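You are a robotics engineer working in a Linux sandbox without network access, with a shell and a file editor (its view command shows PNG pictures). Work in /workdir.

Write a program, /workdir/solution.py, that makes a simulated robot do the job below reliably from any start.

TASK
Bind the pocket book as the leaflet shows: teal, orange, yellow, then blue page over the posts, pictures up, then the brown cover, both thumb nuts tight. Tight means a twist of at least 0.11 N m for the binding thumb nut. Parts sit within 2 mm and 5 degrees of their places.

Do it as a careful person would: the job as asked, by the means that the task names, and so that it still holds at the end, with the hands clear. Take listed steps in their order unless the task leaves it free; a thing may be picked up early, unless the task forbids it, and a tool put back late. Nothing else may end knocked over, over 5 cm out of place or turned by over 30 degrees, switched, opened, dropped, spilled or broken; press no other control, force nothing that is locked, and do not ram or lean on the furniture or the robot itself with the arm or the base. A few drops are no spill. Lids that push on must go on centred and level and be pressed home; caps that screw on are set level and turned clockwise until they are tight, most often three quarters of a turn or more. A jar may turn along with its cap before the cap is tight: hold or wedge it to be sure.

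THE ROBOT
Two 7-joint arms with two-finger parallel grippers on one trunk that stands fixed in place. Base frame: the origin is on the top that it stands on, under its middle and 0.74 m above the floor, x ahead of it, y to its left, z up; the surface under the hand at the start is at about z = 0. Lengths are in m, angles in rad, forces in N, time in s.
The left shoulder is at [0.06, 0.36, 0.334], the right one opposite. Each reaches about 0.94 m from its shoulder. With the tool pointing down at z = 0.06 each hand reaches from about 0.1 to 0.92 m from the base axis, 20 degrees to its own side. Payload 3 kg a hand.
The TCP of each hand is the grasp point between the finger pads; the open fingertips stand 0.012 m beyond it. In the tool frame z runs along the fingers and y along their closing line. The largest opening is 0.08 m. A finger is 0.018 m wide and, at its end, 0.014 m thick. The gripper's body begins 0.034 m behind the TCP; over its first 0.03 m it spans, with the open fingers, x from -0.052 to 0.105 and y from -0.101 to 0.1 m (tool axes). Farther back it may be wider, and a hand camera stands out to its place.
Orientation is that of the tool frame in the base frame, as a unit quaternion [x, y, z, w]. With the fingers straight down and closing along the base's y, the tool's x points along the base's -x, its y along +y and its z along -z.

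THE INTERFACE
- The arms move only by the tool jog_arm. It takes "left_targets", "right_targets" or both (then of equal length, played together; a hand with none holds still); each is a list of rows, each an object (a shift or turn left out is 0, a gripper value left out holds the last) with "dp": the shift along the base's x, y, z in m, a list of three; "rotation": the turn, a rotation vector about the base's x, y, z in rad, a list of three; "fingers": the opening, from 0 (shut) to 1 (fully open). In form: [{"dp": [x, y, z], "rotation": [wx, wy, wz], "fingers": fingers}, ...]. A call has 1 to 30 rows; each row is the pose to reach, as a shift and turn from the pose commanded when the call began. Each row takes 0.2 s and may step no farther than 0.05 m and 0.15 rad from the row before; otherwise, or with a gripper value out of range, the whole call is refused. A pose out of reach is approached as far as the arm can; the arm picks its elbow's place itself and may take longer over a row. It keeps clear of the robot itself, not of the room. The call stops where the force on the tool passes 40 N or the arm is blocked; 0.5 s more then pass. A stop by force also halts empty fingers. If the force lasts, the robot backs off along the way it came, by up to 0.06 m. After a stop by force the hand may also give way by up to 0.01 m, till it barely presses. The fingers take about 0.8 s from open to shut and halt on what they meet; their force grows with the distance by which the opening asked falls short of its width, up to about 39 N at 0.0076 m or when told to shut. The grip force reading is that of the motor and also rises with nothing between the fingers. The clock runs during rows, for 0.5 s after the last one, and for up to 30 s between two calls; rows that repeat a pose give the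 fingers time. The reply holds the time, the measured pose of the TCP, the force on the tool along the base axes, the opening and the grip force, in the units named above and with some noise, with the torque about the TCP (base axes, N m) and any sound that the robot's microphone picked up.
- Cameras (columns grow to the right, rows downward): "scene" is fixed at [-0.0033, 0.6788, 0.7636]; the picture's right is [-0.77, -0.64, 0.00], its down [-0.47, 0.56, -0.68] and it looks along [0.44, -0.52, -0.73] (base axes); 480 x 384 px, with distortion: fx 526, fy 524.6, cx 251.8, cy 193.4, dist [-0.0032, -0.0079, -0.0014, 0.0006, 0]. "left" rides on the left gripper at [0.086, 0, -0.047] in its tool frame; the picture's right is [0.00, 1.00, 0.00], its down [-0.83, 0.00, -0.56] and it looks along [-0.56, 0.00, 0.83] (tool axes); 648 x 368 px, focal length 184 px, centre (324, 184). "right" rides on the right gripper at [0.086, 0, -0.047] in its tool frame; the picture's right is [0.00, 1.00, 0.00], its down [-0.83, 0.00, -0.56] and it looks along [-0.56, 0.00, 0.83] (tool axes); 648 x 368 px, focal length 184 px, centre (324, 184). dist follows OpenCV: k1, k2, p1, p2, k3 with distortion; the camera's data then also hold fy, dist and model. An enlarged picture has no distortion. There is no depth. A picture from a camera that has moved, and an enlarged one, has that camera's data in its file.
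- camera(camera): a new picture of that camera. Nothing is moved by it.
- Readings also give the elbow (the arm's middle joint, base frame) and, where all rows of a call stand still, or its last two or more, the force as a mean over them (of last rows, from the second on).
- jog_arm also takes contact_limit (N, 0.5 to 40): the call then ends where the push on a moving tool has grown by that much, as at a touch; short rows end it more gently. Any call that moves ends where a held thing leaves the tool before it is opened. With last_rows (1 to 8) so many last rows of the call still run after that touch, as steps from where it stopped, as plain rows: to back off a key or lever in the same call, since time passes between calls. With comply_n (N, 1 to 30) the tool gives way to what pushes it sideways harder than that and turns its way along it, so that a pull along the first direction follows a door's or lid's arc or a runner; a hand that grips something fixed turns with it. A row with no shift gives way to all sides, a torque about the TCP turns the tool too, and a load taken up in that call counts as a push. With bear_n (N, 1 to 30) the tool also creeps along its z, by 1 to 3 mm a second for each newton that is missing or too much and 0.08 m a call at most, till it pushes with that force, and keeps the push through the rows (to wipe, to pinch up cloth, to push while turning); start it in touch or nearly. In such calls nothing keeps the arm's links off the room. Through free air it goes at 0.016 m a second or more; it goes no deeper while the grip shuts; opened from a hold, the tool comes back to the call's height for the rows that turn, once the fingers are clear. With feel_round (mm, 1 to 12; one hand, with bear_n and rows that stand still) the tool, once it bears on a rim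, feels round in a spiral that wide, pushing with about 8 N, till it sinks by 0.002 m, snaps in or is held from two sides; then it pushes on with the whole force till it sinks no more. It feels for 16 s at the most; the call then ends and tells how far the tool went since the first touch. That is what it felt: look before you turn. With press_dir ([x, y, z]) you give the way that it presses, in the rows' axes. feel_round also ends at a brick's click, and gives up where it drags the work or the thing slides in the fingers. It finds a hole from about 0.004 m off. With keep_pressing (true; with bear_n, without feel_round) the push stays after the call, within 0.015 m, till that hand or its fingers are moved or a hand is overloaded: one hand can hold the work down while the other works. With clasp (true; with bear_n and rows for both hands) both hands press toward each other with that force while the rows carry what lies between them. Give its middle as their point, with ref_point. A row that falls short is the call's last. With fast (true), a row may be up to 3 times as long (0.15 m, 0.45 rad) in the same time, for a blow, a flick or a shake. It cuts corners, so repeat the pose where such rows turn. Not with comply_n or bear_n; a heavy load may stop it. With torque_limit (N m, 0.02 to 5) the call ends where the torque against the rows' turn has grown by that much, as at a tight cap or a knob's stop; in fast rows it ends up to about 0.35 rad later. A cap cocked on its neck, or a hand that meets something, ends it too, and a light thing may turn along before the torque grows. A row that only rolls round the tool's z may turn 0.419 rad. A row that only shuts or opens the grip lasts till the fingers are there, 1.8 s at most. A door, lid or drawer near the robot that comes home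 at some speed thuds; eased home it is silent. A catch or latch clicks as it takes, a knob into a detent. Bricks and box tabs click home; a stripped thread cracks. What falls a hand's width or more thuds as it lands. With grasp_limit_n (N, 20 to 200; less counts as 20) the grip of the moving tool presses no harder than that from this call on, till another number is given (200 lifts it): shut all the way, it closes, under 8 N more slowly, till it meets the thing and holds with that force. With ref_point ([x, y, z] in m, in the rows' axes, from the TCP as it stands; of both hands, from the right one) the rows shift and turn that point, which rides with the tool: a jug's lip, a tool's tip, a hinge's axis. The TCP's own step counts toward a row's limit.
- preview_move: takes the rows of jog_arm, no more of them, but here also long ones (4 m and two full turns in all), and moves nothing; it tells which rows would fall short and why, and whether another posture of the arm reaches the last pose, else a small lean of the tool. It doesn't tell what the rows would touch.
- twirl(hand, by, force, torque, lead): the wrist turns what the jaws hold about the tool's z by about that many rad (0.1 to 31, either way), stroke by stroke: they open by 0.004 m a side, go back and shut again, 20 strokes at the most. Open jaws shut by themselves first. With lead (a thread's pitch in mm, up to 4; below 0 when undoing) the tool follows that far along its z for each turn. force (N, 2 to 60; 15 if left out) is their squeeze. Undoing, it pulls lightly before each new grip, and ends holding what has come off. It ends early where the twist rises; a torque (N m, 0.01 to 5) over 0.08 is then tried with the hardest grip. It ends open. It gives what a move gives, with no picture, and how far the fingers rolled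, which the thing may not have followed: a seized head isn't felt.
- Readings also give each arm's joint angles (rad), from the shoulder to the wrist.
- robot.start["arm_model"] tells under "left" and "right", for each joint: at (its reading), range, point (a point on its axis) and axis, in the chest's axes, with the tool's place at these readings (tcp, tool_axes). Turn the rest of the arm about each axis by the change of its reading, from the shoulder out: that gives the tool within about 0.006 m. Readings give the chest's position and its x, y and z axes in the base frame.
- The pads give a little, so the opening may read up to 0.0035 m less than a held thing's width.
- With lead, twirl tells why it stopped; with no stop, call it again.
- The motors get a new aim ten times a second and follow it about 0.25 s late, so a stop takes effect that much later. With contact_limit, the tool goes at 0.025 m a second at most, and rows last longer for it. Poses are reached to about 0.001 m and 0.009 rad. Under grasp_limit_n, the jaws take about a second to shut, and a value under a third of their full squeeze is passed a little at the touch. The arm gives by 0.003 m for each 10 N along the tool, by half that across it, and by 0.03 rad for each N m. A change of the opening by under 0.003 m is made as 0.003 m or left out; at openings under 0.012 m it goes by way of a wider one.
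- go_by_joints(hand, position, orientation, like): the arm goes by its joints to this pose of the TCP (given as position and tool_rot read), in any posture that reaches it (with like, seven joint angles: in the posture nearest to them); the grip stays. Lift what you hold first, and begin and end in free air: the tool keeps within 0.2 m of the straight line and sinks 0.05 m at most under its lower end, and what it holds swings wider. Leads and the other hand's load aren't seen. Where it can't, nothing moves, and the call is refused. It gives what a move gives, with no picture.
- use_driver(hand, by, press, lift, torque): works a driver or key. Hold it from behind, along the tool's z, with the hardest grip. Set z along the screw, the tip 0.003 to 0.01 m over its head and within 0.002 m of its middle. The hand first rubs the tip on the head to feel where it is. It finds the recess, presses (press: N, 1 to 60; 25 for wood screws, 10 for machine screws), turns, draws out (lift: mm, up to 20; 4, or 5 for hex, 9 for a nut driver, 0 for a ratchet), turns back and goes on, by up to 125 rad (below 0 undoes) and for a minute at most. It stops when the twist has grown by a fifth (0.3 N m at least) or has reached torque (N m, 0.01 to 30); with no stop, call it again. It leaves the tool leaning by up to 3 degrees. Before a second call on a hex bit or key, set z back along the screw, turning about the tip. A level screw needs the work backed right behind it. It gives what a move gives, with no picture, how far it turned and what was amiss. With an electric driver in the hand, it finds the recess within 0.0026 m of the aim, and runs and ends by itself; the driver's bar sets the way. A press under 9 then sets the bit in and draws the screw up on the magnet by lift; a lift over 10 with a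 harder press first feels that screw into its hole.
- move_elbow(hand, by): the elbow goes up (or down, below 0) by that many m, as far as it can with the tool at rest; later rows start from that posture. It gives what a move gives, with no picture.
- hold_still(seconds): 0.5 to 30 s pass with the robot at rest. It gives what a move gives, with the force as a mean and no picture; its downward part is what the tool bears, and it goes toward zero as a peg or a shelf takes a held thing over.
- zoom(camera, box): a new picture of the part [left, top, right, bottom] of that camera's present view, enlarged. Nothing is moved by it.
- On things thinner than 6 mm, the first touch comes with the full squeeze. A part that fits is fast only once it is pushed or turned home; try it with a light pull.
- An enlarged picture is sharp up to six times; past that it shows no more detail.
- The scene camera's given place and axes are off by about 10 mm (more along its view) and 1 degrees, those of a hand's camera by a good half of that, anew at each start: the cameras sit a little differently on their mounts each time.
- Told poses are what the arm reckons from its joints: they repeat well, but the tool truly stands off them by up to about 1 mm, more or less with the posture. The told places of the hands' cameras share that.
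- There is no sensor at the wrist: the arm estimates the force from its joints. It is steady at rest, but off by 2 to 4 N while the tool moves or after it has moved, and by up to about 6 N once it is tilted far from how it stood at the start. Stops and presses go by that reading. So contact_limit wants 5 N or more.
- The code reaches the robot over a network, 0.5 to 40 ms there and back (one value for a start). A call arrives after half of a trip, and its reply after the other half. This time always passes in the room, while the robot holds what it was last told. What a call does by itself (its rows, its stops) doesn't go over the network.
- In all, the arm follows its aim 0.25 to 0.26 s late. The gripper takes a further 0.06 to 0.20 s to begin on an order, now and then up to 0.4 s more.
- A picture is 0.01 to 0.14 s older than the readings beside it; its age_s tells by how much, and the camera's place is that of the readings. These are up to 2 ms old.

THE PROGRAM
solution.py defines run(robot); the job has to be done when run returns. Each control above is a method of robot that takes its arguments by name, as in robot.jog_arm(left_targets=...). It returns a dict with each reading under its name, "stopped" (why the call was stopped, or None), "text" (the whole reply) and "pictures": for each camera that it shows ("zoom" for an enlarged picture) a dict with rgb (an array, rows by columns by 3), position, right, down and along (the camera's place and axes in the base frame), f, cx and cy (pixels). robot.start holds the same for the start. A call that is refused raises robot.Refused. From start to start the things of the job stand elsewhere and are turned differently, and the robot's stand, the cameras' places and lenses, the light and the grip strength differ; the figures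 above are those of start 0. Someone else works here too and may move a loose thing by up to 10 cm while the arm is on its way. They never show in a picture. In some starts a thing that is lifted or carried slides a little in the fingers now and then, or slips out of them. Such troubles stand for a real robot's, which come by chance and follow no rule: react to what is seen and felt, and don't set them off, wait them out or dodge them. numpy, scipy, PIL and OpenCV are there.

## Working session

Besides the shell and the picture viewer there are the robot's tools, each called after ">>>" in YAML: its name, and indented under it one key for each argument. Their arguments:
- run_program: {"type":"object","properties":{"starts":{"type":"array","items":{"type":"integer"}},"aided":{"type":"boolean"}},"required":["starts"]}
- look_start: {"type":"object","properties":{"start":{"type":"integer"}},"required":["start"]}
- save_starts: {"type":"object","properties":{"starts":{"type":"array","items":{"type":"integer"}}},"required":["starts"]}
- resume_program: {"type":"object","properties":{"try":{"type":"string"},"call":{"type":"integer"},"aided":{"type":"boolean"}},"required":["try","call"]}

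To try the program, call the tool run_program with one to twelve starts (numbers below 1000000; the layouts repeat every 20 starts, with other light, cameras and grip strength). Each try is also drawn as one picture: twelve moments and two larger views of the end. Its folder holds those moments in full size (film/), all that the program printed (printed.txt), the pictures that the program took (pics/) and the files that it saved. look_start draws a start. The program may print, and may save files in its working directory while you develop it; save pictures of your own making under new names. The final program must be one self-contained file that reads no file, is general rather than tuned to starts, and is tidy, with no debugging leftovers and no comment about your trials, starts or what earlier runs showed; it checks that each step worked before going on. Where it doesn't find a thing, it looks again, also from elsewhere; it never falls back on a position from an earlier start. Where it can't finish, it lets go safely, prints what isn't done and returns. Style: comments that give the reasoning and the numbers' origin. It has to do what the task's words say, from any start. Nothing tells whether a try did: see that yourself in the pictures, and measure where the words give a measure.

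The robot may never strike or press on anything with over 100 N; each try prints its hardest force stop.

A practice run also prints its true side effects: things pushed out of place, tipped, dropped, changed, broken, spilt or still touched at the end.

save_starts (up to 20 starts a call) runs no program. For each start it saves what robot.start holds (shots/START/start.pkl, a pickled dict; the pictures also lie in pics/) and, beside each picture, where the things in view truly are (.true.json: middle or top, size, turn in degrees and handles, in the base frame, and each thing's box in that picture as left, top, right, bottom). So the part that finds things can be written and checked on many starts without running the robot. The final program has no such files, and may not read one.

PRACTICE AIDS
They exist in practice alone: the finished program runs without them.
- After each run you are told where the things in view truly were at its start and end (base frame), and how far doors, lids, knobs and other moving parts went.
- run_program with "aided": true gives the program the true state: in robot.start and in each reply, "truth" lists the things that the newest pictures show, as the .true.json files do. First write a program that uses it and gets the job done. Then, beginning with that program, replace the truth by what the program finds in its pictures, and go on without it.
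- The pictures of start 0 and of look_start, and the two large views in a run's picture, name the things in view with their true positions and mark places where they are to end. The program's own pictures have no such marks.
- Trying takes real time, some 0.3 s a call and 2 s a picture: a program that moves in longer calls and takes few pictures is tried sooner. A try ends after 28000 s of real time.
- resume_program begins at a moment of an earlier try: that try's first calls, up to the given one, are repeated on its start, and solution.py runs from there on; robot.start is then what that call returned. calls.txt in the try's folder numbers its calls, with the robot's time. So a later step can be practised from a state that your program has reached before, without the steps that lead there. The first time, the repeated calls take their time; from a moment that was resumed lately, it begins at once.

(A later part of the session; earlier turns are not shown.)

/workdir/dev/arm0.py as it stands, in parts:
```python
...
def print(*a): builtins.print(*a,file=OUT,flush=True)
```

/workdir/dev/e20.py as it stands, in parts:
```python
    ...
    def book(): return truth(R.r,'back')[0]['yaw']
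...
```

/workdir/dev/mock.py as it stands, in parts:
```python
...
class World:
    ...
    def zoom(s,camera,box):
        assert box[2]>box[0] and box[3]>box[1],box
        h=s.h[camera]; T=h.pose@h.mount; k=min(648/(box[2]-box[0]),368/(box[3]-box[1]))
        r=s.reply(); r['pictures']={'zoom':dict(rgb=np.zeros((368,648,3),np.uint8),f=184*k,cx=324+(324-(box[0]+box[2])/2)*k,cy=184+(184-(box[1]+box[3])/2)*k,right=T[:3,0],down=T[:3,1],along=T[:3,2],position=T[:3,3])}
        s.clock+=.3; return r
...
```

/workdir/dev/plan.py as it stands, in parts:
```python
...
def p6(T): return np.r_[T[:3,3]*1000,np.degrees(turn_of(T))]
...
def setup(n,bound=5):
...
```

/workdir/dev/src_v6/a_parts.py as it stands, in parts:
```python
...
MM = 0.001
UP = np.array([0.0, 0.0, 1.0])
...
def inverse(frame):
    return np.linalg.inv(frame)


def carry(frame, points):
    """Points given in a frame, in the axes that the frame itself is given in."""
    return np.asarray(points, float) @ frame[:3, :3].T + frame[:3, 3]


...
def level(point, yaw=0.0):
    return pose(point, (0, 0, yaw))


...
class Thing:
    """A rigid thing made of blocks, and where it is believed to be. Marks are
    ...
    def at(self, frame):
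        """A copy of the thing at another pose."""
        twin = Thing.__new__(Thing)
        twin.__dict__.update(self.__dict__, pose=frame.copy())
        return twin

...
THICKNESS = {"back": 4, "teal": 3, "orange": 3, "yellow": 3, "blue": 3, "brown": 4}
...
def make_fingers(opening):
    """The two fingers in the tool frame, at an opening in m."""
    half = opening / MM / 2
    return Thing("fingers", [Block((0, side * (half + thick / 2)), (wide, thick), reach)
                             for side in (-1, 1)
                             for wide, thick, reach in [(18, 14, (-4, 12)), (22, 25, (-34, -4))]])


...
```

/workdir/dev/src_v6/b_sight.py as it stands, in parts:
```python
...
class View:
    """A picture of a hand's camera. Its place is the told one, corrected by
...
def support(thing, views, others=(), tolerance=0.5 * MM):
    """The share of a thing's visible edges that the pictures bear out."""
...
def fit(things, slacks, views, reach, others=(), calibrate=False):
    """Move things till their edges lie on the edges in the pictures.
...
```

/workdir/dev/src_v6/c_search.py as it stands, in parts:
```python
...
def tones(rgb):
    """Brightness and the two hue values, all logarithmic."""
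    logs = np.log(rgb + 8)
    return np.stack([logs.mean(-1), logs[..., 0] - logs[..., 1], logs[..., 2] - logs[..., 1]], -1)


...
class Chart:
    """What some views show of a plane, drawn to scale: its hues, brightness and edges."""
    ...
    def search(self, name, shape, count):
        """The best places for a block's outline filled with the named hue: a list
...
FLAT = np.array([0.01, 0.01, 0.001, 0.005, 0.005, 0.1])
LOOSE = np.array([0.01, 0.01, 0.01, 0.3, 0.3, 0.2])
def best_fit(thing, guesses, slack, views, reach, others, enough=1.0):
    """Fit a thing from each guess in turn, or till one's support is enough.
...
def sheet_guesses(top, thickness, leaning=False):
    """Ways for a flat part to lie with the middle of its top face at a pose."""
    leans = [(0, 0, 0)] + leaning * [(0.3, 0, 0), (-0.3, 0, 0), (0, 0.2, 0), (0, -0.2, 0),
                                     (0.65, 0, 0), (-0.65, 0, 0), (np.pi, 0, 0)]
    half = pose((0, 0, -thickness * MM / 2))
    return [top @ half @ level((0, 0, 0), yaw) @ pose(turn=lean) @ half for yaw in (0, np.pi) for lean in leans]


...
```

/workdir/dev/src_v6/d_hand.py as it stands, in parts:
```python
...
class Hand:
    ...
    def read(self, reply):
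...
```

>>> run_program:
  starts: [115,119,102,103]

```text
start 115: the program ran to its end; ended at 891 s after 767 calls; force stops 0; side effects: none; picture: runs/042_start115/film.png
truly, at the start (base frame, m): back cover with posts middle [0.32, 0.075, 0.033], turned -90.0 degrees; teal tabbed page middle [0.32, 0.257, 0.019], turned -90.0 degrees; orange tabbed page middle [0.32, -0.115, 0.019], turned -90.0 degrees; yellow tabbed page middle [0.32, 0.341, 0.019], turned -90.0 degrees; blue tabbed page middle [0.32, -0.031, 0.019], turned -90.0 degrees; brown front cover middle [0.32, 0.177, 0.019], turned -90.0 degrees; binding thumb nut middle [0.261, -0.172, 0.016], turned -179.0 degrees; binding thumb nut middle [0.429, -0.229, 0.009], turned 163.0 degrees; binding leaflet middle [0.605, 0.019, 0.133], turned -94.0 degrees; binding project board middle [0.32, 0.075, 0.01], turned -90.0 degrees; ball of twine middle [0.645, -0.605, 0.035], turned 90.0 degrees
truly, at the end (base frame, m): back cover with posts middle [0.32, 0.074, 0.033], turned -91.0 degrees; teal tabbed page middle [0.321, 0.07, 0.024], turned -90.0 degrees; orange tabbed page middle [0.32, 0.069, 0.027], turned -91.0 degrees; yellow tabbed page middle [0.321, 0.07, 0.03], turned -90.0 degrees; blue tabbed page middle [0.32, 0.07, 0.033], turned -90.0 degrees; brown front cover middle [0.32, 0.074, 0.037], turned -90.0 degrees; binding thumb nut middle [0.282, 0.09, 0.046], turned 59.0 degrees; binding thumb nut middle [0.358, 0.089, 0.046], turned -171.0 degrees
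Setback: the right hand was stopped: stopped in row 12 (right hand): the held thing left the tool; the commanded pose is now the measured one
The pads slip on the nut after 12 strokes.
The pads slip on the nut after 13 strokes.
The pads slip on the nut after 0 strokes.
The book is bound, and both nuts are tight.

start 119: the program ran to its end; ended at 783 s after 712 calls; force stops 0; side effects: none; picture: runs/042_start119/film.png
truly, at the start (base frame, m): back cover with posts middle [0.32, 0.125, 0.033], turned -90.0 degrees; teal tabbed page middle [0.32, 0.307, 0.019], turned -90.0 degrees; orange tabbed page middle [0.32, -0.065, 0.019], turned -90.0 degrees; yellow tabbed page middle [0.32, 0.391, 0.019], turned -90.0 degrees; blue tabbed page middle [0.32, 0.019, 0.019], turned -90.0 degrees; brown front cover middle [0.32, 0.227, 0.019], turned -90.0 degrees; binding thumb nut middle [0.209, 0.126, 0.009], turned 104.0 degrees; binding thumb nut middle [0.439, -0.203, 0.007], turned -2.0 degrees; binding leaflet middle [0.613, 0.17, 0.133], turned -88.0 degrees
truly, at the end (base frame, m): back cover with posts middle [0.319, 0.125, 0.033], turned -91.0 degrees; teal tabbed page middle [0.318, 0.121, 0.024], turned -90.0 degrees; orange tabbed page middle [0.319, 0.121, 0.027], turned -90.0 degrees; yellow tabbed page middle [0.319, 0.121, 0.03], turned -90.0 degrees; blue tabbed page middle [0.319, 0.121, 0.033], turned -90.0 degrees; brown front cover middle [0.319, 0.125, 0.037], turned -90.0 degrees; binding thumb nut middle [0.357, 0.14, 0.046], turned 27.0 degrees; binding thumb nut middle [0.281, 0.141, 0.046], turned -74.0 degrees; art brush middle [0.632, 0.79, 0.125], turned -175.0 degrees; art brush middle [0.625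, 0.8, 0.126], turned -172.0 degrees
The pads slip on the nut after 11 strokes.
The pads slip on the nut after 13 strokes.
The pads slip on the nut after 0 strokes.
The book is bound, and both nuts are tight.

start 102: the program ran to its end; ended at 517 s after 284 calls; force stops 0; side effects: none; picture: runs/042_start102/film.png
truly, at the start (base frame, m): back cover with posts middle [0.322, 0.127, 0.033], turned -89.0 degrees; teal tabbed page middle [0.319, 0.309, 0.019], turned -89.0 degrees; orange tabbed page middle [0.325, -0.063, 0.019], turned -89.0 degrees; yellow tabbed page middle [0.318, 0.393, 0.019], turned -89.0 degrees; blue tabbed page middle [0.323, 0.021, 0.019], turned -89.0 degrees; brown front cover middle [0.32, 0.229, 0.019], turned -89.0 degrees; binding thumb nut middle [0.262, -0.146, 0.016], turned 143.0 degrees; binding thumb nut middle [0.418, -0.158, 0.016], turned -31.0 degrees; binding leaflet middle [0.604, 0.084, 0.133], turned -93.0 degrees
truly, at the end (base frame, m): back cover with posts middle [0.322, 0.127, 0.033], turned -89.0 degrees; teal tabbed page middle [0.322, 0.16, 0.032], turned -89.0 degrees; orange tabbed page middle [0.325, -0.063, 0.019], turned -89.0 degrees; yellow tabbed page middle [0.318, 0.393, 0.019], turned -89.0 degrees; blue tabbed page middle [0.323, 0.021, 0.019], turned -89.0 degrees; brown front cover middle [0.32, 0.229, 0.019], turned -89.0 degrees; binding thumb nut middle [0.262, -0.146, 0.016], turned 143.0 degrees; binding thumb nut middle [0.418, -0.158, 0.016], turned -31.0 degrees
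Setback: the left hand was stopped: stopped in row 4 (left hand): the held thing left the tool; the commanded pose is now the measured one
Setback: there is no room for the fingers at the teal
Setback: there is no room for the fingers at the teal
Setback: there is no room for the fingers at the teal
Setback: there is no room for the fingers at the teal
Setback: there is no room for the fingers at the teal
Setback: there is no room for the fingers at the teal
Setback: there is no room for the fingers at the teal
Setback: the teal sheet can't be made out
Setback: there is no room for the fingers at the teal
Setback: there is no room for the fingers at the teal
Setback: there is no room for the fingers at the teal
Setback: there is no room for the fingers at the teal
Setback: there is no room for the fingers at the teal
Stopped: 14 tries failed. Not on the posts: teal, orange, yellow, blue, brown. Nuts not tight: 2.

start 103: the program ran to its end; ended at 891 s after 826 calls; force stops 0; side effects: none; picture: runs/042_start103/film.png
truly, at the start (base frame, m): back cover with posts middle [0.32, 0.125, 0.033], turned -90.0 degrees; teal tabbed page middle [0.32, 0.307, 0.019], turned -90.0 degrees; orange tabbed page middle [0.32, -0.065, 0.019], turned -90.0 degrees; yellow tabbed page middle [0.32, 0.391, 0.019], turned -90.0 degrees; blue tabbed page middle [0.32, 0.019, 0.019], turned -90.0 degrees; brown front cover middle [0.32, 0.227, 0.019], turned -90.0 degrees; binding thumb nut middle [0.23, 0.148, 0.016], turned -26.0 degrees; binding thumb nut middle [0.474, -0.119, 0.007], turned 23.0 degrees; binding leaflet middle [0.623, 0.084, 0.133], turned -87.0 degrees
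truly, at the end (base frame, m): back cover with posts middle [0.32, 0.126, 0.033], turned -91.0 degrees; teal tabbed page middle [0.32, 0.121, 0.024], turned -91.0 degrees; orange tabbed page middle [0.32, 0.121, 0.027], turned -91.0 degrees; yellow tabbed page middle [0.32, 0.121, 0.03], turned -91.0 degrees; blue tabbed page middle [0.32, 0.121, 0.033], turned -91.0 degrees; brown front cover middle [0.32, 0.125, 0.037], turned -91.0 degrees; binding thumb nut middle [0.358, 0.141, 0.046], turned -121.0 degrees; binding thumb nut middle [0.282, 0.142, 0.046], turned -33.0 degrees; art brush middle [0.632, 0.79, 0.125], turned -175.0 degrees; art brush middle [0.625, 0.8, 0.126], turned -172.0 degrees
The pads slip on the nut after 11 strokes.
The pads slip on the nut after 0 strokes.
The book is bound, and both nuts are tight.
```

```bash
cd /workdir; ls runs/042_start102 runs/042_start102/pics | head -30; cut -c1-170 runs/042_start102/calls.txt | sed -n 1,110p
```

```text
runs/042_start102:
calls.txt
film
film.png
pics
printed.txt
solution.py

runs/042_start102/pics:
000_left.json
000_left.png
000_right.json
000_right.png
000_scene.json
000_scene.png
009_zoom.json
009_zoom.png
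010_zoom.json
010_zoom.png
011_zoom.json
011_zoom.png
015_zoom.json
015_zoom.png
018_zoom.json
018_zoom.png
021_zoom.json
021_zoom.png
025_zoom.json
025_zoom.png
030_zoom.json
1 1.2 s jog_arm
2 2.4 s jog_arm
3 2.4 s preview_move
4 4.0 s jog_arm
5 4.8 s move_elbow
6 4.8 s preview_move
7 6.8 s jog_arm
8 6.8 s zoom
9 6.9 s zoom
10 6.9 s zoom
11 9.4 s preview_move
12 13.4 s jog_arm
13 13.4 s zoom
14 13.5 s preview_move
15 15.3 s jog_arm
16 15.3 s zoom
17 15.4 s preview_move
18 17.9 s jog_arm
19 18.0 s zoom
20 18.0 s preview_move
21 19.8 s jog_arm
22 19.8 s zoom
23 28.3 s preview_move
24 30.2 s jog_arm
25 30.2 s preview_move
26 30.3 s zoom
27 32.1 s jog_arm
28 33.5 s jog_arm
29 33.5 s zoom
30 34.9 s jog_arm
31 35.0 s preview_move
32 37.1 s jog_arm
33 37.2 s zoom
34 37.3 s preview_move
35 38.7 s jog_arm
36 38.8 s preview_move
37 41.3 s jog_arm
38 42.9 s jog_arm
39 43.8 s jog_arm
40 44.8 s jog_arm
41 46.1 s jog_arm
42 46.2 s preview_move
43 48.3 s jog_arm
44 48.4 s zoom
45 48.4 s zoom
46 48.5 s zoom
47 52.8 s preview_move
48 54.8 s jog_arm
49 54.8 s zoom
50 55.0 s preview_move
51 56.7 s jog_arm
52 56.8 s zoom
53 61.0 s preview_move
54 62.0 s jog_arm
55 62.0 s zoom
56 62.1 s preview_move
57 63.9 s jog_arm
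58 63.9 s zoom
59 71.9 s preview_move
60 75.1 s jog_arm
61 85.8 s preview_move
62 89.3 s jog_arm
63 89.4 s zoom
64 89.4 s zoom
65 89.5 s zoom
66 93.4 s preview_move
67 95.5 s jog_arm
68 95.6 s zoom
69 95.7 s preview_move
70 97.4 s jog_arm
71 97.5 s zoom
72 102.0 s preview_move
73 103.0 s jog_arm
74 103.0 s zoom
75 103.2 s preview_move
76 104.9 s jog_arm
77 105.0 s zoom
78 110.5 s preview_move
79 113.6 s jog_arm
80 124.0 s preview_move
81 126.9 s jog_arm
82 126.9 s zoom
83 127.0 s zoom
84 127.0 s zoom
85 130.6 s preview_move
86 132.7 s jog_arm
87 132.7 s zoom
88 132.9 s preview_move
89 134.6 s jog_arm
90 134.7 s zoom
91 140.4 s preview_move
92 141.3 s jog_arm
93 141.4 s zoom
94 141.5 s preview_move
95 143.2 s jog_arm
96 143.3 s zoom
97 148.8 s preview_move
98 151.9 s jog_arm
99 163.3 s preview_move
100 165.6 s jog_arm
101 165.7 s zoom
102 165.7 s zoom
103 165.8 s zoom
104 169.7 s preview_move
105 171.7 s jog_arm
106 171.7 s zoom
107 171.8 s preview_move
108 173.6 s jog_arm
109 173.6 s zoom
110 177.9 s preview_move
```

View /workdir/runs/042_start102/film.png

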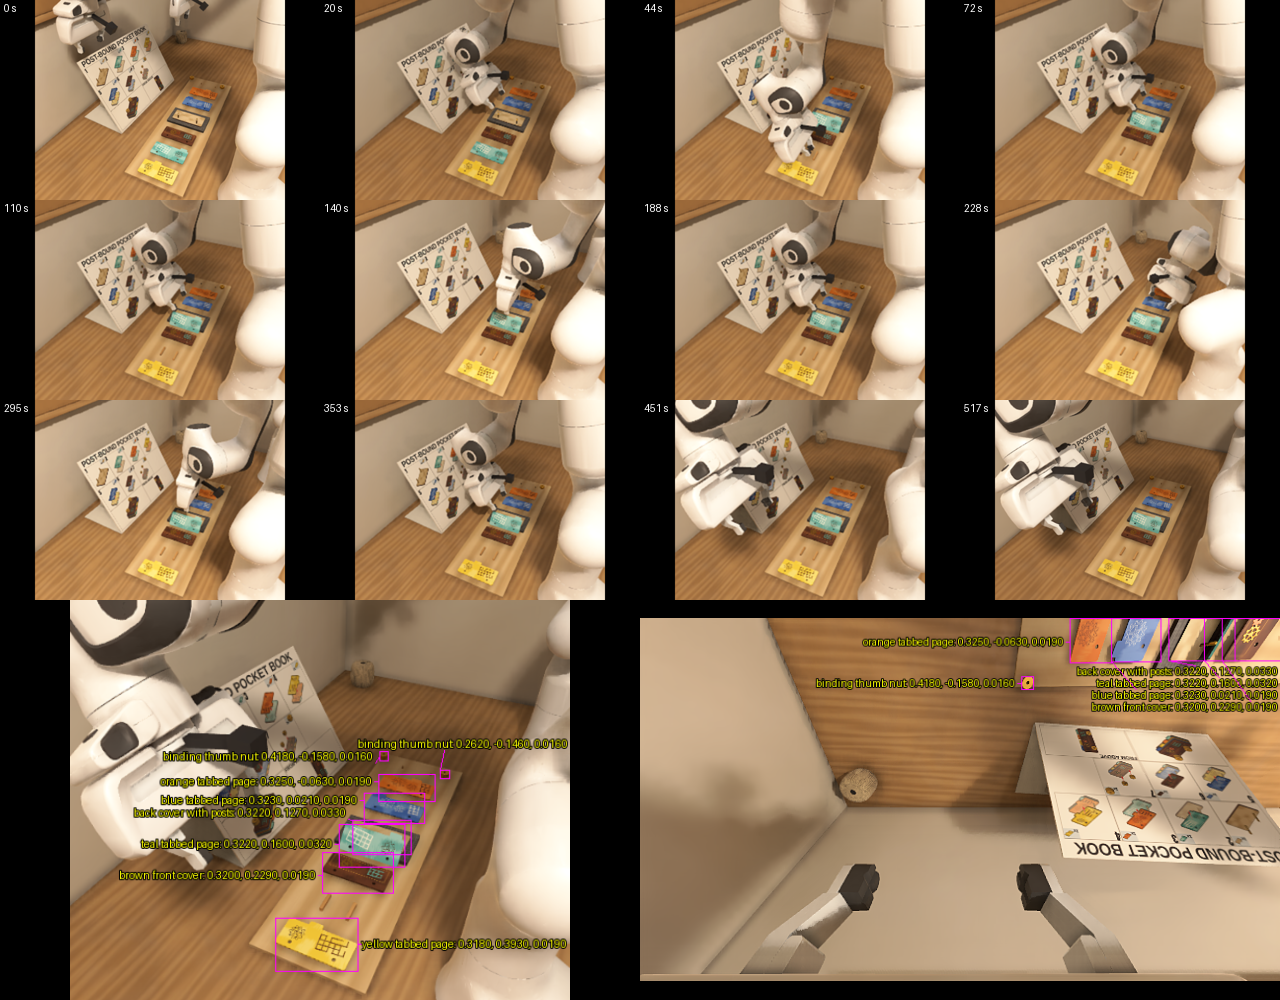

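```bash
cd /workdir; ls runs/042_start102/pics | grep png | tr '\n' ' ' | cut -c1-700; python3 - <<'EOF'
from PIL import Image
import glob
fs=sorted(glob.glob('/workdir/runs/042_start102/pics/*zoom.png'))
sel=fs[8:18]
print(sel)
ims=[Image.open(f).convert('RGB') for f in sel[:9]]
W,H=648,368
S=Image.new('RGB',(W*3,H*3))
for k,i in enumerate(ims): S.paste(i,((k%3)*W,(k//3)*H))
S.save('/tmp/s.png')
EOF
cat dev/plan.py | cut -c1-220 | head -70
```

```text
000_left.png 000_right.png 000_scene.png 009_zoom.png 010_zoom.png 011_zoom.png 015_zoom.png 018_zoom.png 021_zoom.png 025_zoom.png 030_zoom.png 034_zoom.png 038_zoom.png 051_zoom.png 052_zoom.png 053_zoom.png 057_zoom.png 060_zoom.png 064_zoom.png 067_zoom.png 074_zoom.png 075_zoom.png 076_zoom.png 080_zoom.png 083_zoom.png 087_zoom.png 090_zoom.png 097_zoom.png 098_zoom.png 099_zoom.png 103_zoom.png 106_zoom.png 110_zoom.png 113_zoom.png 120_zoom.png 121_zoom.png 122_zoom.png 125_zoom.png 129_zoom.png 132_zoom.png 135_zoom.png 143_zoom.png 144_zoom.png 145_zoom.png 148_zoom.png 152_zoom.png 155_zoom.png 158_zoom.png 165_zoom.png 166_zoom.png 167_zoom.png 170_zoom.png 173_zoom.png 177_zoom.
['/workdir/runs/042_start102/pics/034_zoom.png', '/workdir/runs/042_start102/pics/038_zoom.png', '/workdir/runs/042_start102/pics/051_zoom.png', '/workdir/runs/042_start102/pics/052_zoom.png', '/workdir/runs/042_start102/pics/053_zoom.png', '/workdir/runs/042_start102/pics/057_zoom.png', '/workdir/runs/042_start102/pics/060_zoom.png', '/workdir/runs/042_start102/pics/064_zoom.png', '/workdir/runs/042_start102/pics/067_zoom.png', '/workdir/runs/042_start102/pics/074_zoom.png']
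"""offline planning harness: Binder with a mock robot and true poses"""
import sys,glob,pickle,json,time,types
import numpy as np
src=''.join(open(f).read() for f in sorted(glob.glob('/workdir/src/*.py')))
exec(compile(src,'src','exec'))
np.set_printoptions(precision=2,suppress=True,linewidth=200)
def p6(T): return np.r_[T[:3,3]*1000,np.degrees(turn_of(T))]
VERB=[False]
def dev_note(*a):
    if VERB[0]: print(*a)
def dev_move(*a): pass
class Mock:
    class Refused(Exception): pass
    def __init__(s,n): s.start=pickle.load(open(f'/workdir/shots/{n}/start.pkl','rb'))
    def preview_move(s,**k): return dict(text='ok')
def truths(n):
    out={}
    for f in glob.glob(f'/workdir/shots/{n}/pics/*.true.json'):
        d=json.load(open(f)); d=d if isinstance(d,list) else d.get('things',d)
        for t in d: out[(t['name'],tuple(np.round(t['centre'],2)))]=t
    return list(out.values())
def setup(n,bound=5):
    b=Binder(Mock(n)); T=truths(n)
    bd=[t for t in T if 'back cover' in t['name']][0]; c=np.array(bd['centre']); yaw=np.radians(bd['yaw']+90)
    b.board.pose=level((c[0],c[1],0),yaw); b.home=level((c[0],c[1],0.019),yaw)
    b.bound=bound; b.book=make_book(bound).at(b.home); b.posts=b.home.copy()
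    ys=dict(orange=-.186,blue=-.102,brown=.102,teal=.186,yellow=.270)
    b.sheets={k:make_sheet(k).at(b.board.pose@pose((0,ys[k],.017))) for k in ORDER[bound:]}
    lf=[t for t in T if 'leaflet' in t['name']]
    if lf:
        lf=lf[0]; b.leaflet=make_leaflet(440).at(level((*lf['centre'][:2],0),np.radians(lf['yaw']+90))@pose((-.097,0,0),(0,-np.pi/3,0)))
    for h in (b.left,b.right): h.pose=RESTS[h.side][0].copy(); h.aim=h.pose.copy()
    return b,[t for t in T if 'nut' in t['name']]
```

View /tmp/s.png

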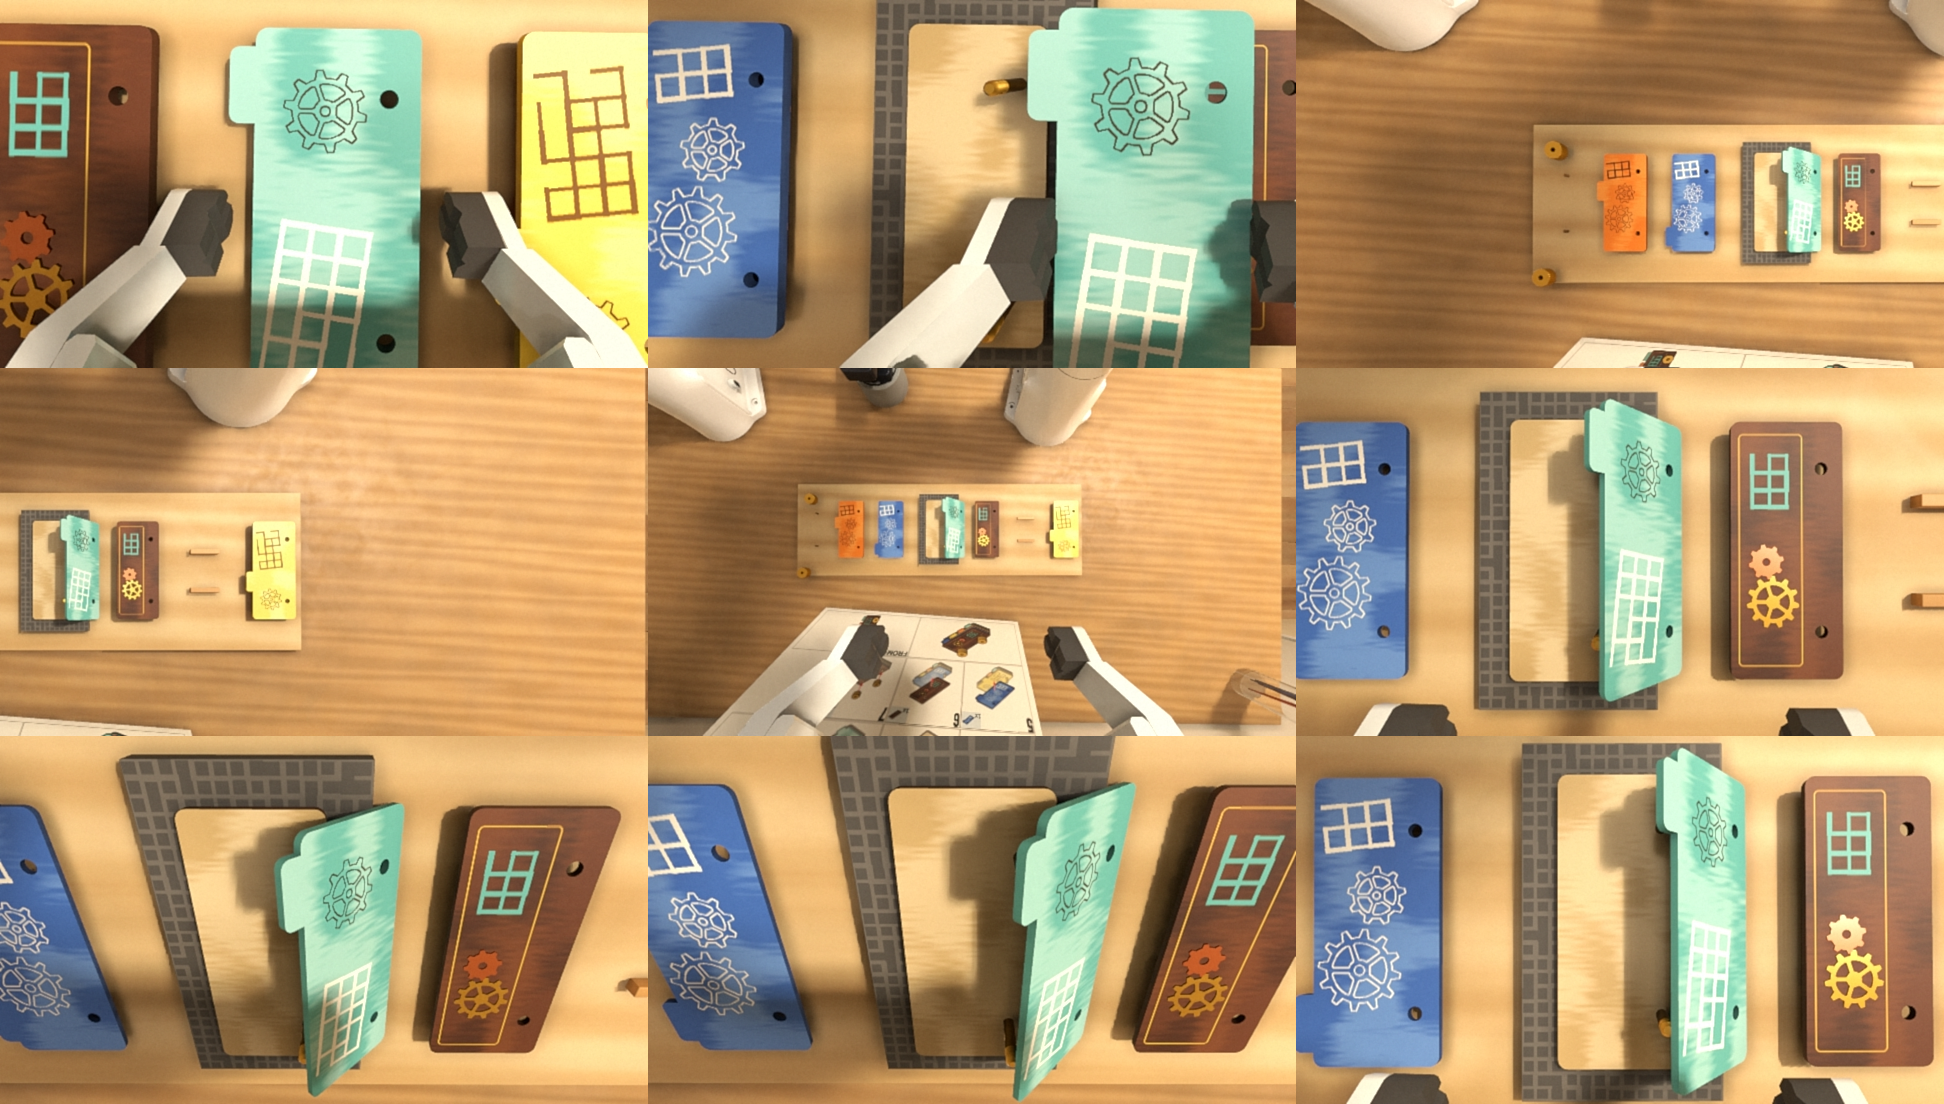

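```bash
cd /workdir; cat dev/vt.py | cut -c1-200; sed -n 60,190p dev/mock.py | cut -c1-220
```

```text
import sys,pickle,time,types,glob
import numpy as np, cv2
np.set_printoptions(precision=2,suppress=True,linewidth=200)
for f in sorted(glob.glob('/workdir/src/[a-c]_*.py')): exec(compile(open(f).read(),f,'exec'))
PALM=Thing('p',make_palm().blocks[:1])
def H(): return types.SimpleNamespace(correction=np.eye(4))
def mkview(t,hand,w=0.08): return View(t[2],hand,[make_fingers(w).at(t[3]),PALM.at(t[3])])
def p6(T): return np.r_[T[:3,3]*1000,np.degrees(turn_of(T))]
def tr(truth,name): return [t for t in truth if name in t['name']]
def tpose(t):
    dy=0.004 if 'tabbed' in t['name'] else 0
    T=level((t['centre'][0],t['centre'][1],t['foot_top_z'][0]),np.radians(t['yaw']+90))
    return T@pose((0,dy,0))
def draw(view,things,others=(),s=1,rot=True):
    im=cv2.resize(view.rgb.astype(np.uint8),None,fx=s,fy=s,interpolation=cv2.INTER_CUBIC)
    for t in things:
        P,px,d,n=view.outline(t,[o for o in [*things,*others] if o is not t])
        if not len(P): continue
        off,w=view.find_edges(px,n,np.maximum(0.5*MM*view.f/d,0.8))
        for q,ww in zip(px,w): cv2.circle(im,tuple(np.round(((q+0.5)*s-0.5)*16).astype(int)),12,(0,255,0) if ww>0.4 else (255,0,255),-1,cv2.LINE_AA,4)
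    return cv2.rotate(im,cv2.ROTATE_180) if rot else im
def sheet(ims,cols,fn='/tmp/s.png',s=1):
    ims=list(ims)
    while len(ims)%cols: ims.append(ims[0]*0)
    S=np.vstack([np.hstack(ims[k:k+cols]) for k in range(0,len(ims),cols)])
    if s!=1: S=cv2.resize(S,None,fx=s,fy=s,interpolation=cv2.INTER_AREA)
    cv2.imwrite(fn,S[...,::-1])
def ortho(view,T,x0,x1,y0,y1,z,res):
    xs=np.arange(x1,x0,-res); ys=np.arange(y1,y0,-res)
    X,Y=np.meshgrid(xs,ys,indexing='ij'); P=carry(T,np.stack([X,Y,0*X+z],-1)*MM)
    return view.colours(view.project(P)[0]).astype(np.uint8)
def resid(thing,views,sel,others=()):
    out=[]
    for v in views:
        P,px,d,n=v.outline(thing,others)
        if not len(P): continue
        off,w=v.find_edges(px,n,np.maximum(0.6*MM*v.f/d,1)); loc=carry(inverse(thing.pose),P)*1000
        for name,f,outward in sel:
            m=f(loc)&(w>0.3)
            if m.any():
                o=outward(loc[m]); g=((v.project(P[m]+MM*(o@thing.pose[:3,:3].T))[0]-px[m])*n[m]).sum(1)
                k=np.abs(g)>0.4*MM*v.f/d[m]
                out+=[(name,a) for a in off[m][k]/g[k]]
    return {nm:(round(float(np.median([a for n_,a in out if n_==nm])),2),sum(n_==nm for n_,a in out)) for nm,_,_ in sel if any(n_==nm for n_,a in out)}
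def wood_of(views): return np.median(np.concatenate([tones(v.rgb)[::4,::4,1:].reshape(-1,2) for v in views]),0)
def load_run(d):
    """views of a run: list of (record, View)"""
    from PIL import Image
    out=[]
    R=pickle.load(open(d+'/views.pkl','rb'))
    F=sorted(glob.glob(d+'/pics/*_zoom.png'),key=lambda f:int(f.split('/')[-1].split('_')[0]))
    import json
    J=[json.load(open(f[:-3]+'json')) for f in F]; G=[]; k=len(F)-1
    for r in R[::-1]:
        while abs(J[k]['f']-r['f'])>0.2 or np.abs(np.array(J[k]['position'])-r['told'][:3,3]).max()>2e-4: k-=1
        G.append(F[k]); k-=1
    F=G[::-1]
    for r,fn in zip(R,F):
        rgb=np.array(Image.open(fn).convert('RGB'))
        h=types.SimpleNamespace(correction=r['correction'],wood=r['wood'])
        T=r['told']
        v=View(dict(rgb=rgb,f=r['f'],cx=r['centre'][0]+.5,cy=r['centre'][1]+.5,right=T[:3,0],down=T[:3,1],along=T[:3,2],position=T[:3,3]),h,[make_fingers(r['opening']).at(r['tool']),PALM.at(r['tool'])
        out.append((r,v))
    return out
def rec_things(r):
    o=[]
    for n,p in r['things']:
        t={'board':make_board,'nut':make_nut,'book':lambda:make_book(r['bound'])}.get(n,lambda:make_sheet(n))()
        o.append(t.at(p))
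    return o
        return h,out
    def preview_move(s,**kw):
        h,rows=s.rows(kw); a=h.angles; prev=h.cmd
        for P,_ in rows:
            for Q in h.way(prev,P,.05):
                a,e=s.ik(h,a,Q)
                if a is None: return s.reply(text='would fall short')
            prev=P
        return s.reply()
    def move_elbow(s,hand,by):
        h=s.h[hand]; a,e=h.posture(h.angles,h.pose,True); s.clock+=2
        if a is not None: h.angles,h.elbow=a,e
        return s.reply()
    def zoom(s,camera,box):
        assert box[2]>box[0] and box[3]>box[1],box
        h=s.h[camera]; T=h.pose@h.mount; k=min(648/(box[2]-box[0]),368/(box[3]-box[1]))
        r=s.reply(); r['pictures']={'zoom':dict(rgb=np.zeros((368,648,3),np.uint8),f=184*k,cx=324+(324-(box[0]+box[2])/2)*k,cy=184+(184-(box[1]+box[3])/2)*k,right=T[:3,0],down=T[:3,1],along=T[:3,2],position=T[:3,3])}
        s.clock+=.3; return r
    def foot(s,p): return carry(s.book.pose,np.array([*POSTS[p],stack_height(s.bound)])*MM)
    def sync(s):
        for n in s.nuts:
            if id(n) in s.gaps: p,g=s.gaps[id(n)]; n.pose=level(s.foot(p)+max(g,0)*UP)
    def ground(s,pt,but):
        hs=np.arange(.06,0,-MM/2); line=np.column_stack([np.tile(pt[:2],(len(hs),1)),hs])
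        return max(hs[t.gap(line)<=0].max(initial=0) for t in s.all() if t is not but)
    def settle(s,t):
        if t is s.book: t.pose=level((*t.place[:2],.019),yaw_of(t.pose)); s.sync()
        elif t.name=='nut':
            if id(t) in s.gaps: return
            l=lean_of(t.pose); z=s.ground(t.place,t)
            if l<.45: t.pose=level((*t.place[:2],z))
            else:
                ax=t.pose[:3,2]; t.pose=level(t.place,np.arctan2(ax[1],ax[0]))@pose(turn=(0,.68 if l<1.2 else np.pi/2 if l<2.3 else np.pi,0)); t.pose=raised(t.pose,z-t.points[:,2].min())
        elif np.linalg.norm((t.place-s.book.place)[:2])<2*MM:
            if ORDER[s.bound]!=t.name: s.note('wrong order')
            s.bound+=1; s.book=make_book(s.bound).at(s.book.pose); del s.sheets[t.name]; s.last=t; t.pose=raised(s.book.pose,stack_height(s.bound-1)*MM)
        else: s.rest_sheet(t)
    def rest_sheet(s,t):
        from scipy.optimize import linprog
        t.pose=level((*t.place[:2],0),yaw_of(t.pose)); g=np.array([(x,y,0) for x in np.linspace(-.06,.06,25) for y in np.linspace(-.026,.026,14)])
        P=carry(t.pose,g); hs=np.arange(.05,0,-MM); L=np.concatenate([np.repeat(P[:,None,:2],len(hs),1),np.tile(hs[None,:,None],(len(P),1,1))],2)
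        H=np.max([(o.gap(L)<=0)*hs for o in s.all() if o is not t],axis=(0,2))
        r=linprog([1,0,-.001],A_ub=-np.column_stack([np.ones(len(g)),g[:,0],g[:,1]]),b_ub=-H,bounds=[(None,None)]*3).x
        t.pose=raised(t.pose,r[0]+.3*MM)@pose(turn=(np.arctan(r[2]),-np.arctan(r[1]),0)); dev_note('  sheet rests',t)
    def fingers(s,h,val):
        s.clock+=1
        if val*.08>=h.opening-1e-6 or val>0:
            h.opening=val*.08; h.ripple=0
            if h.held: t,h.held=h.held,None; s.settle(t)
            return
        if h.held: return
        pad=np.array([(x,y,z) for x in(-8,0,8) for z in np.arange(-4,12.1,1) for y in np.arange(-h.opening/MM/2,h.opening/MM/2,.5)])*MM
        best=None
        for t in s.all()[1:]:
            ins=t.gap(carry(h.pose,pad))<=0
            if ins.any():
                w=np.ptp(pad[ins,1])+.5*MM
                if best is None or w>best[0]: best=(w,t,(pad[ins,1].max()+pad[ins,1].min())/2)
        if not best: h.opening=0; return
        w,t,c=best; h.opening=w-.8*MM; h.held=t
        if id(t) not in s.gaps: t.pose=pose(-c*h.pose[:3,1])@t.pose
        h.rel=inverse(h.pose)@t.pose; s.sync()
    def jog_arm(s,contact_limit=None,grasp_limit_n=None,**kw):
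        h,rows=s.rows(kw); prev=h.cmd; s.clock+=.5
        for P,f in rows:
            d=inverse(prev)@P; tv=turn_of(d)
            if np.linalg.norm(d[:3,3])>.0501 or (np.linalg.norm(tv)>.1501 and not(np.linalg.norm(tv[:2])<.02 and abs(tv[2])<=.419)): raise s.Refused('row too long %s'%p6(d))
            if f is not None and not 0<=f<=1: raise s.Refused('fingers')
            prev=P
        for P,f in rows:
            if f is not None: s.fingers(h,f)
            s.clock+=max(.2,np.linalg.norm((P-h.pose)[:3,3])/.025 if contact_limit else 0)
            if np.allclose(P,h.pose): continue
            a,e=s.ik(h,h.angles,P)
            if a is None: s.note('out of reach '+h.side+str(np.round(p6(P)))); h.cmd=h.pose.copy(); return s.reply(text='out of reach')
            if h.side=='right':
                s.ymin=min(s.ymin,e[1])
                if e[1]<s.home[1,3]-.75+.10: s.note('ELBOW WALL')
            t=h.held; F,Pm=make_fingers(h.opening).at(P),h.palm.at(P); o=s.h['left' if h.side=='right' else 'right']
            hit=[x for x in s.all() if x is not t and not(t is s.book and id(x) in s.gaps) and min(F.distance(x),Pm.distance(x))<-.3*MM]
            if not t and h.opening<MM and contact_limit:
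                for x in [x for x in hit if x.name in ORDER+['nut']]:
                    if abs((P-h.pose)[2,3])<MM: x.pose=pose((P-h.pose)[:3,3])@x.pose; hit.remove(x); s.pushed=x
            if F.points[:,2].min()<0: hit.append(Thing('table',[Block((0,0),(1,1),(0,1))]))
            if hit and contact_limit: h.cmd=h.pose.copy(); dev_note('  touch',[x.name for x in hit]); return s.reply('touch')
            for x in hit: s.note(f'{h.side} hits {x.name}')
            for x in [s.leaflet,o.palm.at(o.pose),make_fingers(o.opening).at(o.pose)]:
                if min(F.distance(x),Pm.distance(x))<0: s.note(f'{h.side} HITS {x.name}'); dev_note('  at',np.round(p6(P)),round(min(F.distance(x),Pm.distance(x))*1000))
            if t and id(t) in s.gaps:
                rec=s.gaps[id(t)]; turn=turn_of(inverse(h.pose)@P)[2]; rec[1]-=turn*PITCH
                if rec[1]<-.5*MM:
                    if not o.held: s.note('nut seated while book free')
                    h.slid=getattr(h,'slid',s.rng.uniform(0,1))+(-.5*MM-rec[1])/PITCH; rec[1]=-.5*MM; h.ripple=.45*MM*(.5-.5*np.cos(12*h.slid))
            elif t:
                t.pose=P@h.rel
                if t.name=='nut':
                    for p in (0,1):
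                        d=t.place-s.foot(p)
                        if np.linalg.norm(d[:2])<1.5*MM and d[2]<4.6*MM: s.gaps[id(t)]=[p,4.6*MM]; s.sync(); h.pose=h.cmd=raised(P,4.6*MM-d[2]); return s.reply('touch')
                        if 1.5*MM<=np.linalg.norm(d[:2])<7.7*MM and d[2]<7.5*MM: h.pose=h.cmd=raised(P,7.5*MM-d[2]); t.pose=h.pose@h.rel; return s.reply('touch')
                    if s.nutdrops and P[2,3]>.06 and np.linalg.norm((t.place-s.book.place)[:2])<.06:
                        s.nutdrops-=1; h.held=None; h.opening=0; h.pose=h.cmd=P; h.angles,h.elbow=a,e
                        for _ in range(3000):
                            xy=s.book.place[:2]+s.rng.uniform(-1,1,2)*(.09,.13); t.pose=level((*xy,0),s.rng.uniform(0,7))@pose(turn=(0,s.rng.choice([0,.68,np.pi/2,np.pi/2,np.pi]),0))
                            t.pose=raised(t.pose,s.ground(carry(t.pose,(0,0,.008)),t)-t.points[:,2].min())
                            if all(o.gap(carry(t.pose,DENSE)).min()>-.6*MM for o in s.all() if o is not t) and all(t.distance(o)>-.6*MM for o in s.all() if o is not t) and min(raised_nut(t).distance(o) for o in s.all() i
                        s.drops.append(np.round([*(t.place-s.book.place)*1000,np.degrees(lean_of(t.pose))]).astype(int).tolist()); return s.reply('the held thing left the tool')
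                elif t is not s.book and s.dropper and s.dropper(s,t,P):
                    h.held=None; h.opening=0; h.pose=h.cmd=P; h.angles,h.elbow=a,e; s.settle(t); s.drops.append(t.name); return s.reply('the held thing left the tool')
            h.pose,h.angles,h.elbow=P,a,e; s.sync()
        if getattr(s,'pushed',None) and not contact_limit: (s.settle if s.pushed.name=='nut' else s.rest_sheet)(s.pushed); s.pushed=None
        h.cmd=rows[-1][0]; return s.reply()
    def true(s,t):
        if t.name in('book','posts'): return s.book.pose
        if t.name=='board': return s.board.pose
        if t.name=='nut': return min(s.nuts,key=lambda n:np.linalg.norm(n.place-t.place)).pose
        return s.sheets[t.name].pose if t.name in s.sheets else raised(s.book.pose,stack_height(ORDER.index(t.name))*MM)
def fit(things,slacks,views,reach,others=(),calibrate=False):
    for t in things:
        T=W.true(t)
        if t.name=='nut': T=T@level((0,0,0),yaw_of(inverse(T)@t.pose))
        if np.linalg.norm((T-t.pose)[:3,3])<3*reach+2*MM: t.pose=T@pose(W.rng.normal(0,.1*MM,3))
def support(t,views,others=(),tolerance=0):
    T=W.true(t); inview=sum(v.shows(v.project(t.points)[0]).sum() for v in views)
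    return .8 if np.linalg.norm((T-t.pose)[:3,3])<MM and abs(T[2,2]-t.pose[2,2])<.01 and inview>30 else .2
def _ci(s,views,plane,size,cell=2*MM): s.plane,s.size,s.eye=plane,size,views[0].frame[:3,3]
def _cs(s,name,shape,count):
    L=W.nuts if name=='nut' else [W.board] if name=='board' else [W.sheets[name]] if name in W.sheets else [W.book]
    out=[]
    for t in L:
        c=carry(t.pose,t.blocks[0].middle); eye=s.eye
```

```bash
cd /workdir; cat dev/hooks.py | cut -c1-220; cat runs/042_start102/pics/060_zoom.json | head -c 900
```

```text
# ---------------------------------------------------------------- DEV hooks
import pickle as _pk, traceback as _tb, time as _time
np.set_printoptions(precision=2, suppress=True, linewidth=220)
_D = dict(out=None, truth=None, clock=0, calls=0, views=[], elbow={}, job=None)
class _Stop(Exception): pass
def p6(T): return np.r_[T[:3, 3] * 1000, np.degrees(turn_of(T))]
def _true(thing):
    if not _D['truth'] or thing.pose is None: return ''
    key = {'book': 'back', 'board': 'board'}.get(thing.name, thing.name)
    c = [t for t in _D['truth'] if key in t['name']]
    if not c: return ''
    mid = carry(thing.pose, {'nut': (0, 0, .007), 'book': (0, 0, .0137), 'board': (0, 0, .0095), 'brown': (0, 0, .002)}.get(thing.name, (0, -.004, .0015)))
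    t = min(c, key=lambda t: np.linalg.norm(t['centre'] - mid))
    return ' err%s%s tilt %d/%d' % (np.round((mid - t['centre']) * 1000, 1), '' if key == 'nut' else ' yaw %.1f' % np.degrees(wrap(yaw_of(thing.pose) - np.radians(t['yaw'] + 90))), np.degrees(lean_of(thing.pose)) + .5, t
def dev_note(*a):
    a = ['%s@%s%s' % (x.name, None if x.pose is None else np.round(p6(x.pose), 1), _true(x)) if isinstance(x, Thing) else x for x in a]
    print('%3d %5.1f' % (_D['calls'], _D['clock']), *a, file=_D['out'], flush=True)
def dev_rel(nut):
    T = _D['truth']
    if not T: return ''
    n = [t for t in T if 'nut' in t['name']]; b = [t for t in T if 'back' in t['name']]
    if not n or not b: return ''
    n = min(n, key=lambda t: np.linalg.norm((t['centre'] - nut.place)[:2]))
    return 'rel %d nz %.0f book %d' % ((n['yaw'] - b[0]['yaw']) % 360, n['centre'][2] * 1000, b[0]['yaw'] + 90)
def dev_view(hand, view, reply):
    j = _D['job']
    _D['views'].append(dict(call=_D['calls'], side=hand.side, told=view.told, f=view.f, centre=view.centre, tool=hand.pose, opening=hand.opening, correction=hand.correction, wood=hand.wood,
                            truth=reply.get('truth'), bound=j.bound, things=[(t.name, t.pose.copy()) for t in j.things()], leaflet=j.leaflet and j.leaflet.pose, posts=j.posts))
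def dev_stroke(job, squeeze, widths):
    r = ''
    if _D['truth'] and DEV_REL:
        job.right.robot.zoom(camera='right', box=[270, 150, 378, 211]); n = min(job.on_post.values(), key=lambda n: np.linalg.norm(n.place - job.right.pose[:3, 3])); r = dev_rel(n)
    dev_note('   stroke', squeeze, ' '.join('%.1f' % (w * 1000) for w in widths), r)
DEV_REL = True
def dev_move(hand, goal, reply):
    if 'out of reach' in reply['text']: dev_note('   OOR', [l for l in reply['text'].splitlines() if 'out of reach' in l][0][:200])
    miss = (hand.pose - goal)[:3, 3] * 1000
    if hand.stopped or np.linalg.norm(miss) > 4: dev_note('   move', hand.side, 'at', p6(hand.pose), 'miss', miss, 'F', hand.force, str(hand.stopped)[:110])
def dev_stage(job, stage):
    dev_note('STAGE', stage, job.leaflet or '', 'cpu %.0f' % _time.process_time())
    if stage in DEV_STOP: raise _Stop()
    if stage in DEV_HOOK: DEV_HOOK[stage](job)
class _Robot:
    def __init__(s, r):
        s._r, s.Refused, s.start = r, r.Refused, dict(r.start); _D['truth'] = r.start.get('truth')
        if 'left' not in (r.start.get('pictures') or {}):
            s.start['pictures'] = {h: r.camera(camera=h)['pictures'][h] for h in ('left', 'right')}
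    def __getattr__(s, name):
        def call(**kw):
            try: r = getattr(s._r, name)(**kw)
            except s.Refused as e: dev_note('REFUSED', name, e); raise
            _D['calls'] += 1; _D['clock'] = r.get('clock', _D['clock'])
            if r.get('truth'): _D['truth'] = r['truth']
            for k in r:
                if any(w in k for w in ('sound', 'heard', 'leant', 'crack', 'click', 'thud', 'microphone')): dev_note('   SOUND', k, str(r[k])[:100])
                elif k not in _D.setdefault('keys', set()) and not any(w in k for w in ('times;', 'stopped in', 'fall short', 'every row', 'joints allow')): _D['keys'].add(k); _D['calls'] > 1 and dev_note('   newkey', k,
            if name == 'preview_move' and 'fall short' in r['text']: dev_note('   preview', r['text'][:170])
            for h in ('left', 'right'):
                if h + '_elbow' in r:
                    e = np.array(r[h + '_elbow']); m = _D['elbow'].setdefault(h, [e.copy(), e.copy()]); np.minimum(m[0], e, m[0]); np.maximum(m[1], e, m[1])
            return r
        return call
_run, _init = run, Binder.__init__
def _init2(s, robot): _init(s, robot); _D['job'] = s
Binder.__init__ = _init2
DEV_STOP, DEV_HOOK = (), {}
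def run(robot):
    _D['out'] = open('dbg.txt', 'w')
    try: _run(_Robot(robot))
    except _Stop: pass
    except Exception: dev_note('CRASH', _tb.format_exc()); print('CRASH')
    dev_note('END elbows', _D['elbow'], 'cpu %.0f' % _time.process_time())
    _pk.dump(_D['views'], open('views.pkl', 'wb'))
{"position": [0.2221, 0.1532, 0.1744], "right": [-0.0044, 1.0, -0.0018], "down": [0.827, 0.0046, 0.5623], "along": [0.5623, 0.001, -0.827], "f": 419.8, "cx": 336.6, "cy": 219.4, "age_s": 0.083}
```

```bash
cd /workdir; cat > dev/t30.py <<'EOF'
exec(open('/workdir/dev/plan.py').read())
from PIL import Image
d='/workdir/runs/042_start102/pics/'
b,_=setup(2,0)
hand=b.left
def V(n):
    j=json.load(open(d+'%03d_zoom.json'%n)); j['rgb']=np.array(Image.open(d+'%03d_zoom.png'%n).convert('RGB'))
    v=View(j,hand); T=v.told@inverse(hand.mount)
    v.hiders=[make_fingers(.08).at(T),Thing('b',hand.palm.blocks[:1]).at(T)]
    return v
far=[V(n) for n in (9,10,11)]
hand.wood=np.median([np.median(tones(view.rgb)[..., 1:], (0, 1)) for view in far[:2]], 0)
views=[V(n) for n in (15,18,21,25)]
for reach in (12*MM,5*MM,2*MM): fit([b.board,b.book],[FLAT,FLAT],views+far[:2]*(reach<3*MM),reach,calibrate=True)
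print(p6(hand.correction),p6(b.book.pose),[support(b.book,[v]) for v in views])
sheet=b.sheets['teal']
for ns in [(57,60),(80,83),(103,106),(125,129)]:
    views=[V(n) for n in ns]
    sheet.pose=level((.322,.16,.02))
    chart = Chart(views[:1], level(sheet.place + THICKNESS[sheet.name] * MM * UP), (0.22, 0.22))
    guesses = [guess for _, place in chart.search(sheet.name, sheet.blocks[0], 2)
           for guess in sheet_guesses(place, THICKNESS[sheet.name], leaning=True)]
    score = best_fit(sheet, guesses, LOOSE, views, 6 * MM, [])
    print(ns,round(score,2),p6(sheet.pose),carry(sheet.pose,(0,-.004,.0015)))
pickle.dump((sheet.pose,b.book.pose,b.board.pose),open('/tmp/p102.pkl','wb'))
EOF
time python3 dev/t30.py
```

```text
[ 1.28 -2.41  4.8   0.15  0.42 -0.91] [322.11 126.35  20.23  -0.11  -0.08   1.16] [np.float64(0.8293980154967904), np.float64(0.8856308976125561), np.float64(0.8294849275743311), np.float64(0.850575348207588)]
(57, 60) 0.88 [321.67 160.88  28.85 -47.12  -0.5    1.11] [0.32 0.16 0.03]
(80, 83) 0.87 [321.85 160.77  28.62 -46.97  -0.81   0.94] [0.32 0.16 0.03]
(103, 106) 0.85 [321.91 160.72  28.53 -46.94  -0.84   0.93] [0.32 0.16 0.03]
(125, 129) 0.86 [321.73 160.78  28.77 -47.03  -0.62   1.02] [0.32 0.16 0.03]
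real	0m18.889s
user	0m18.811s
sys	0m0.100s
```

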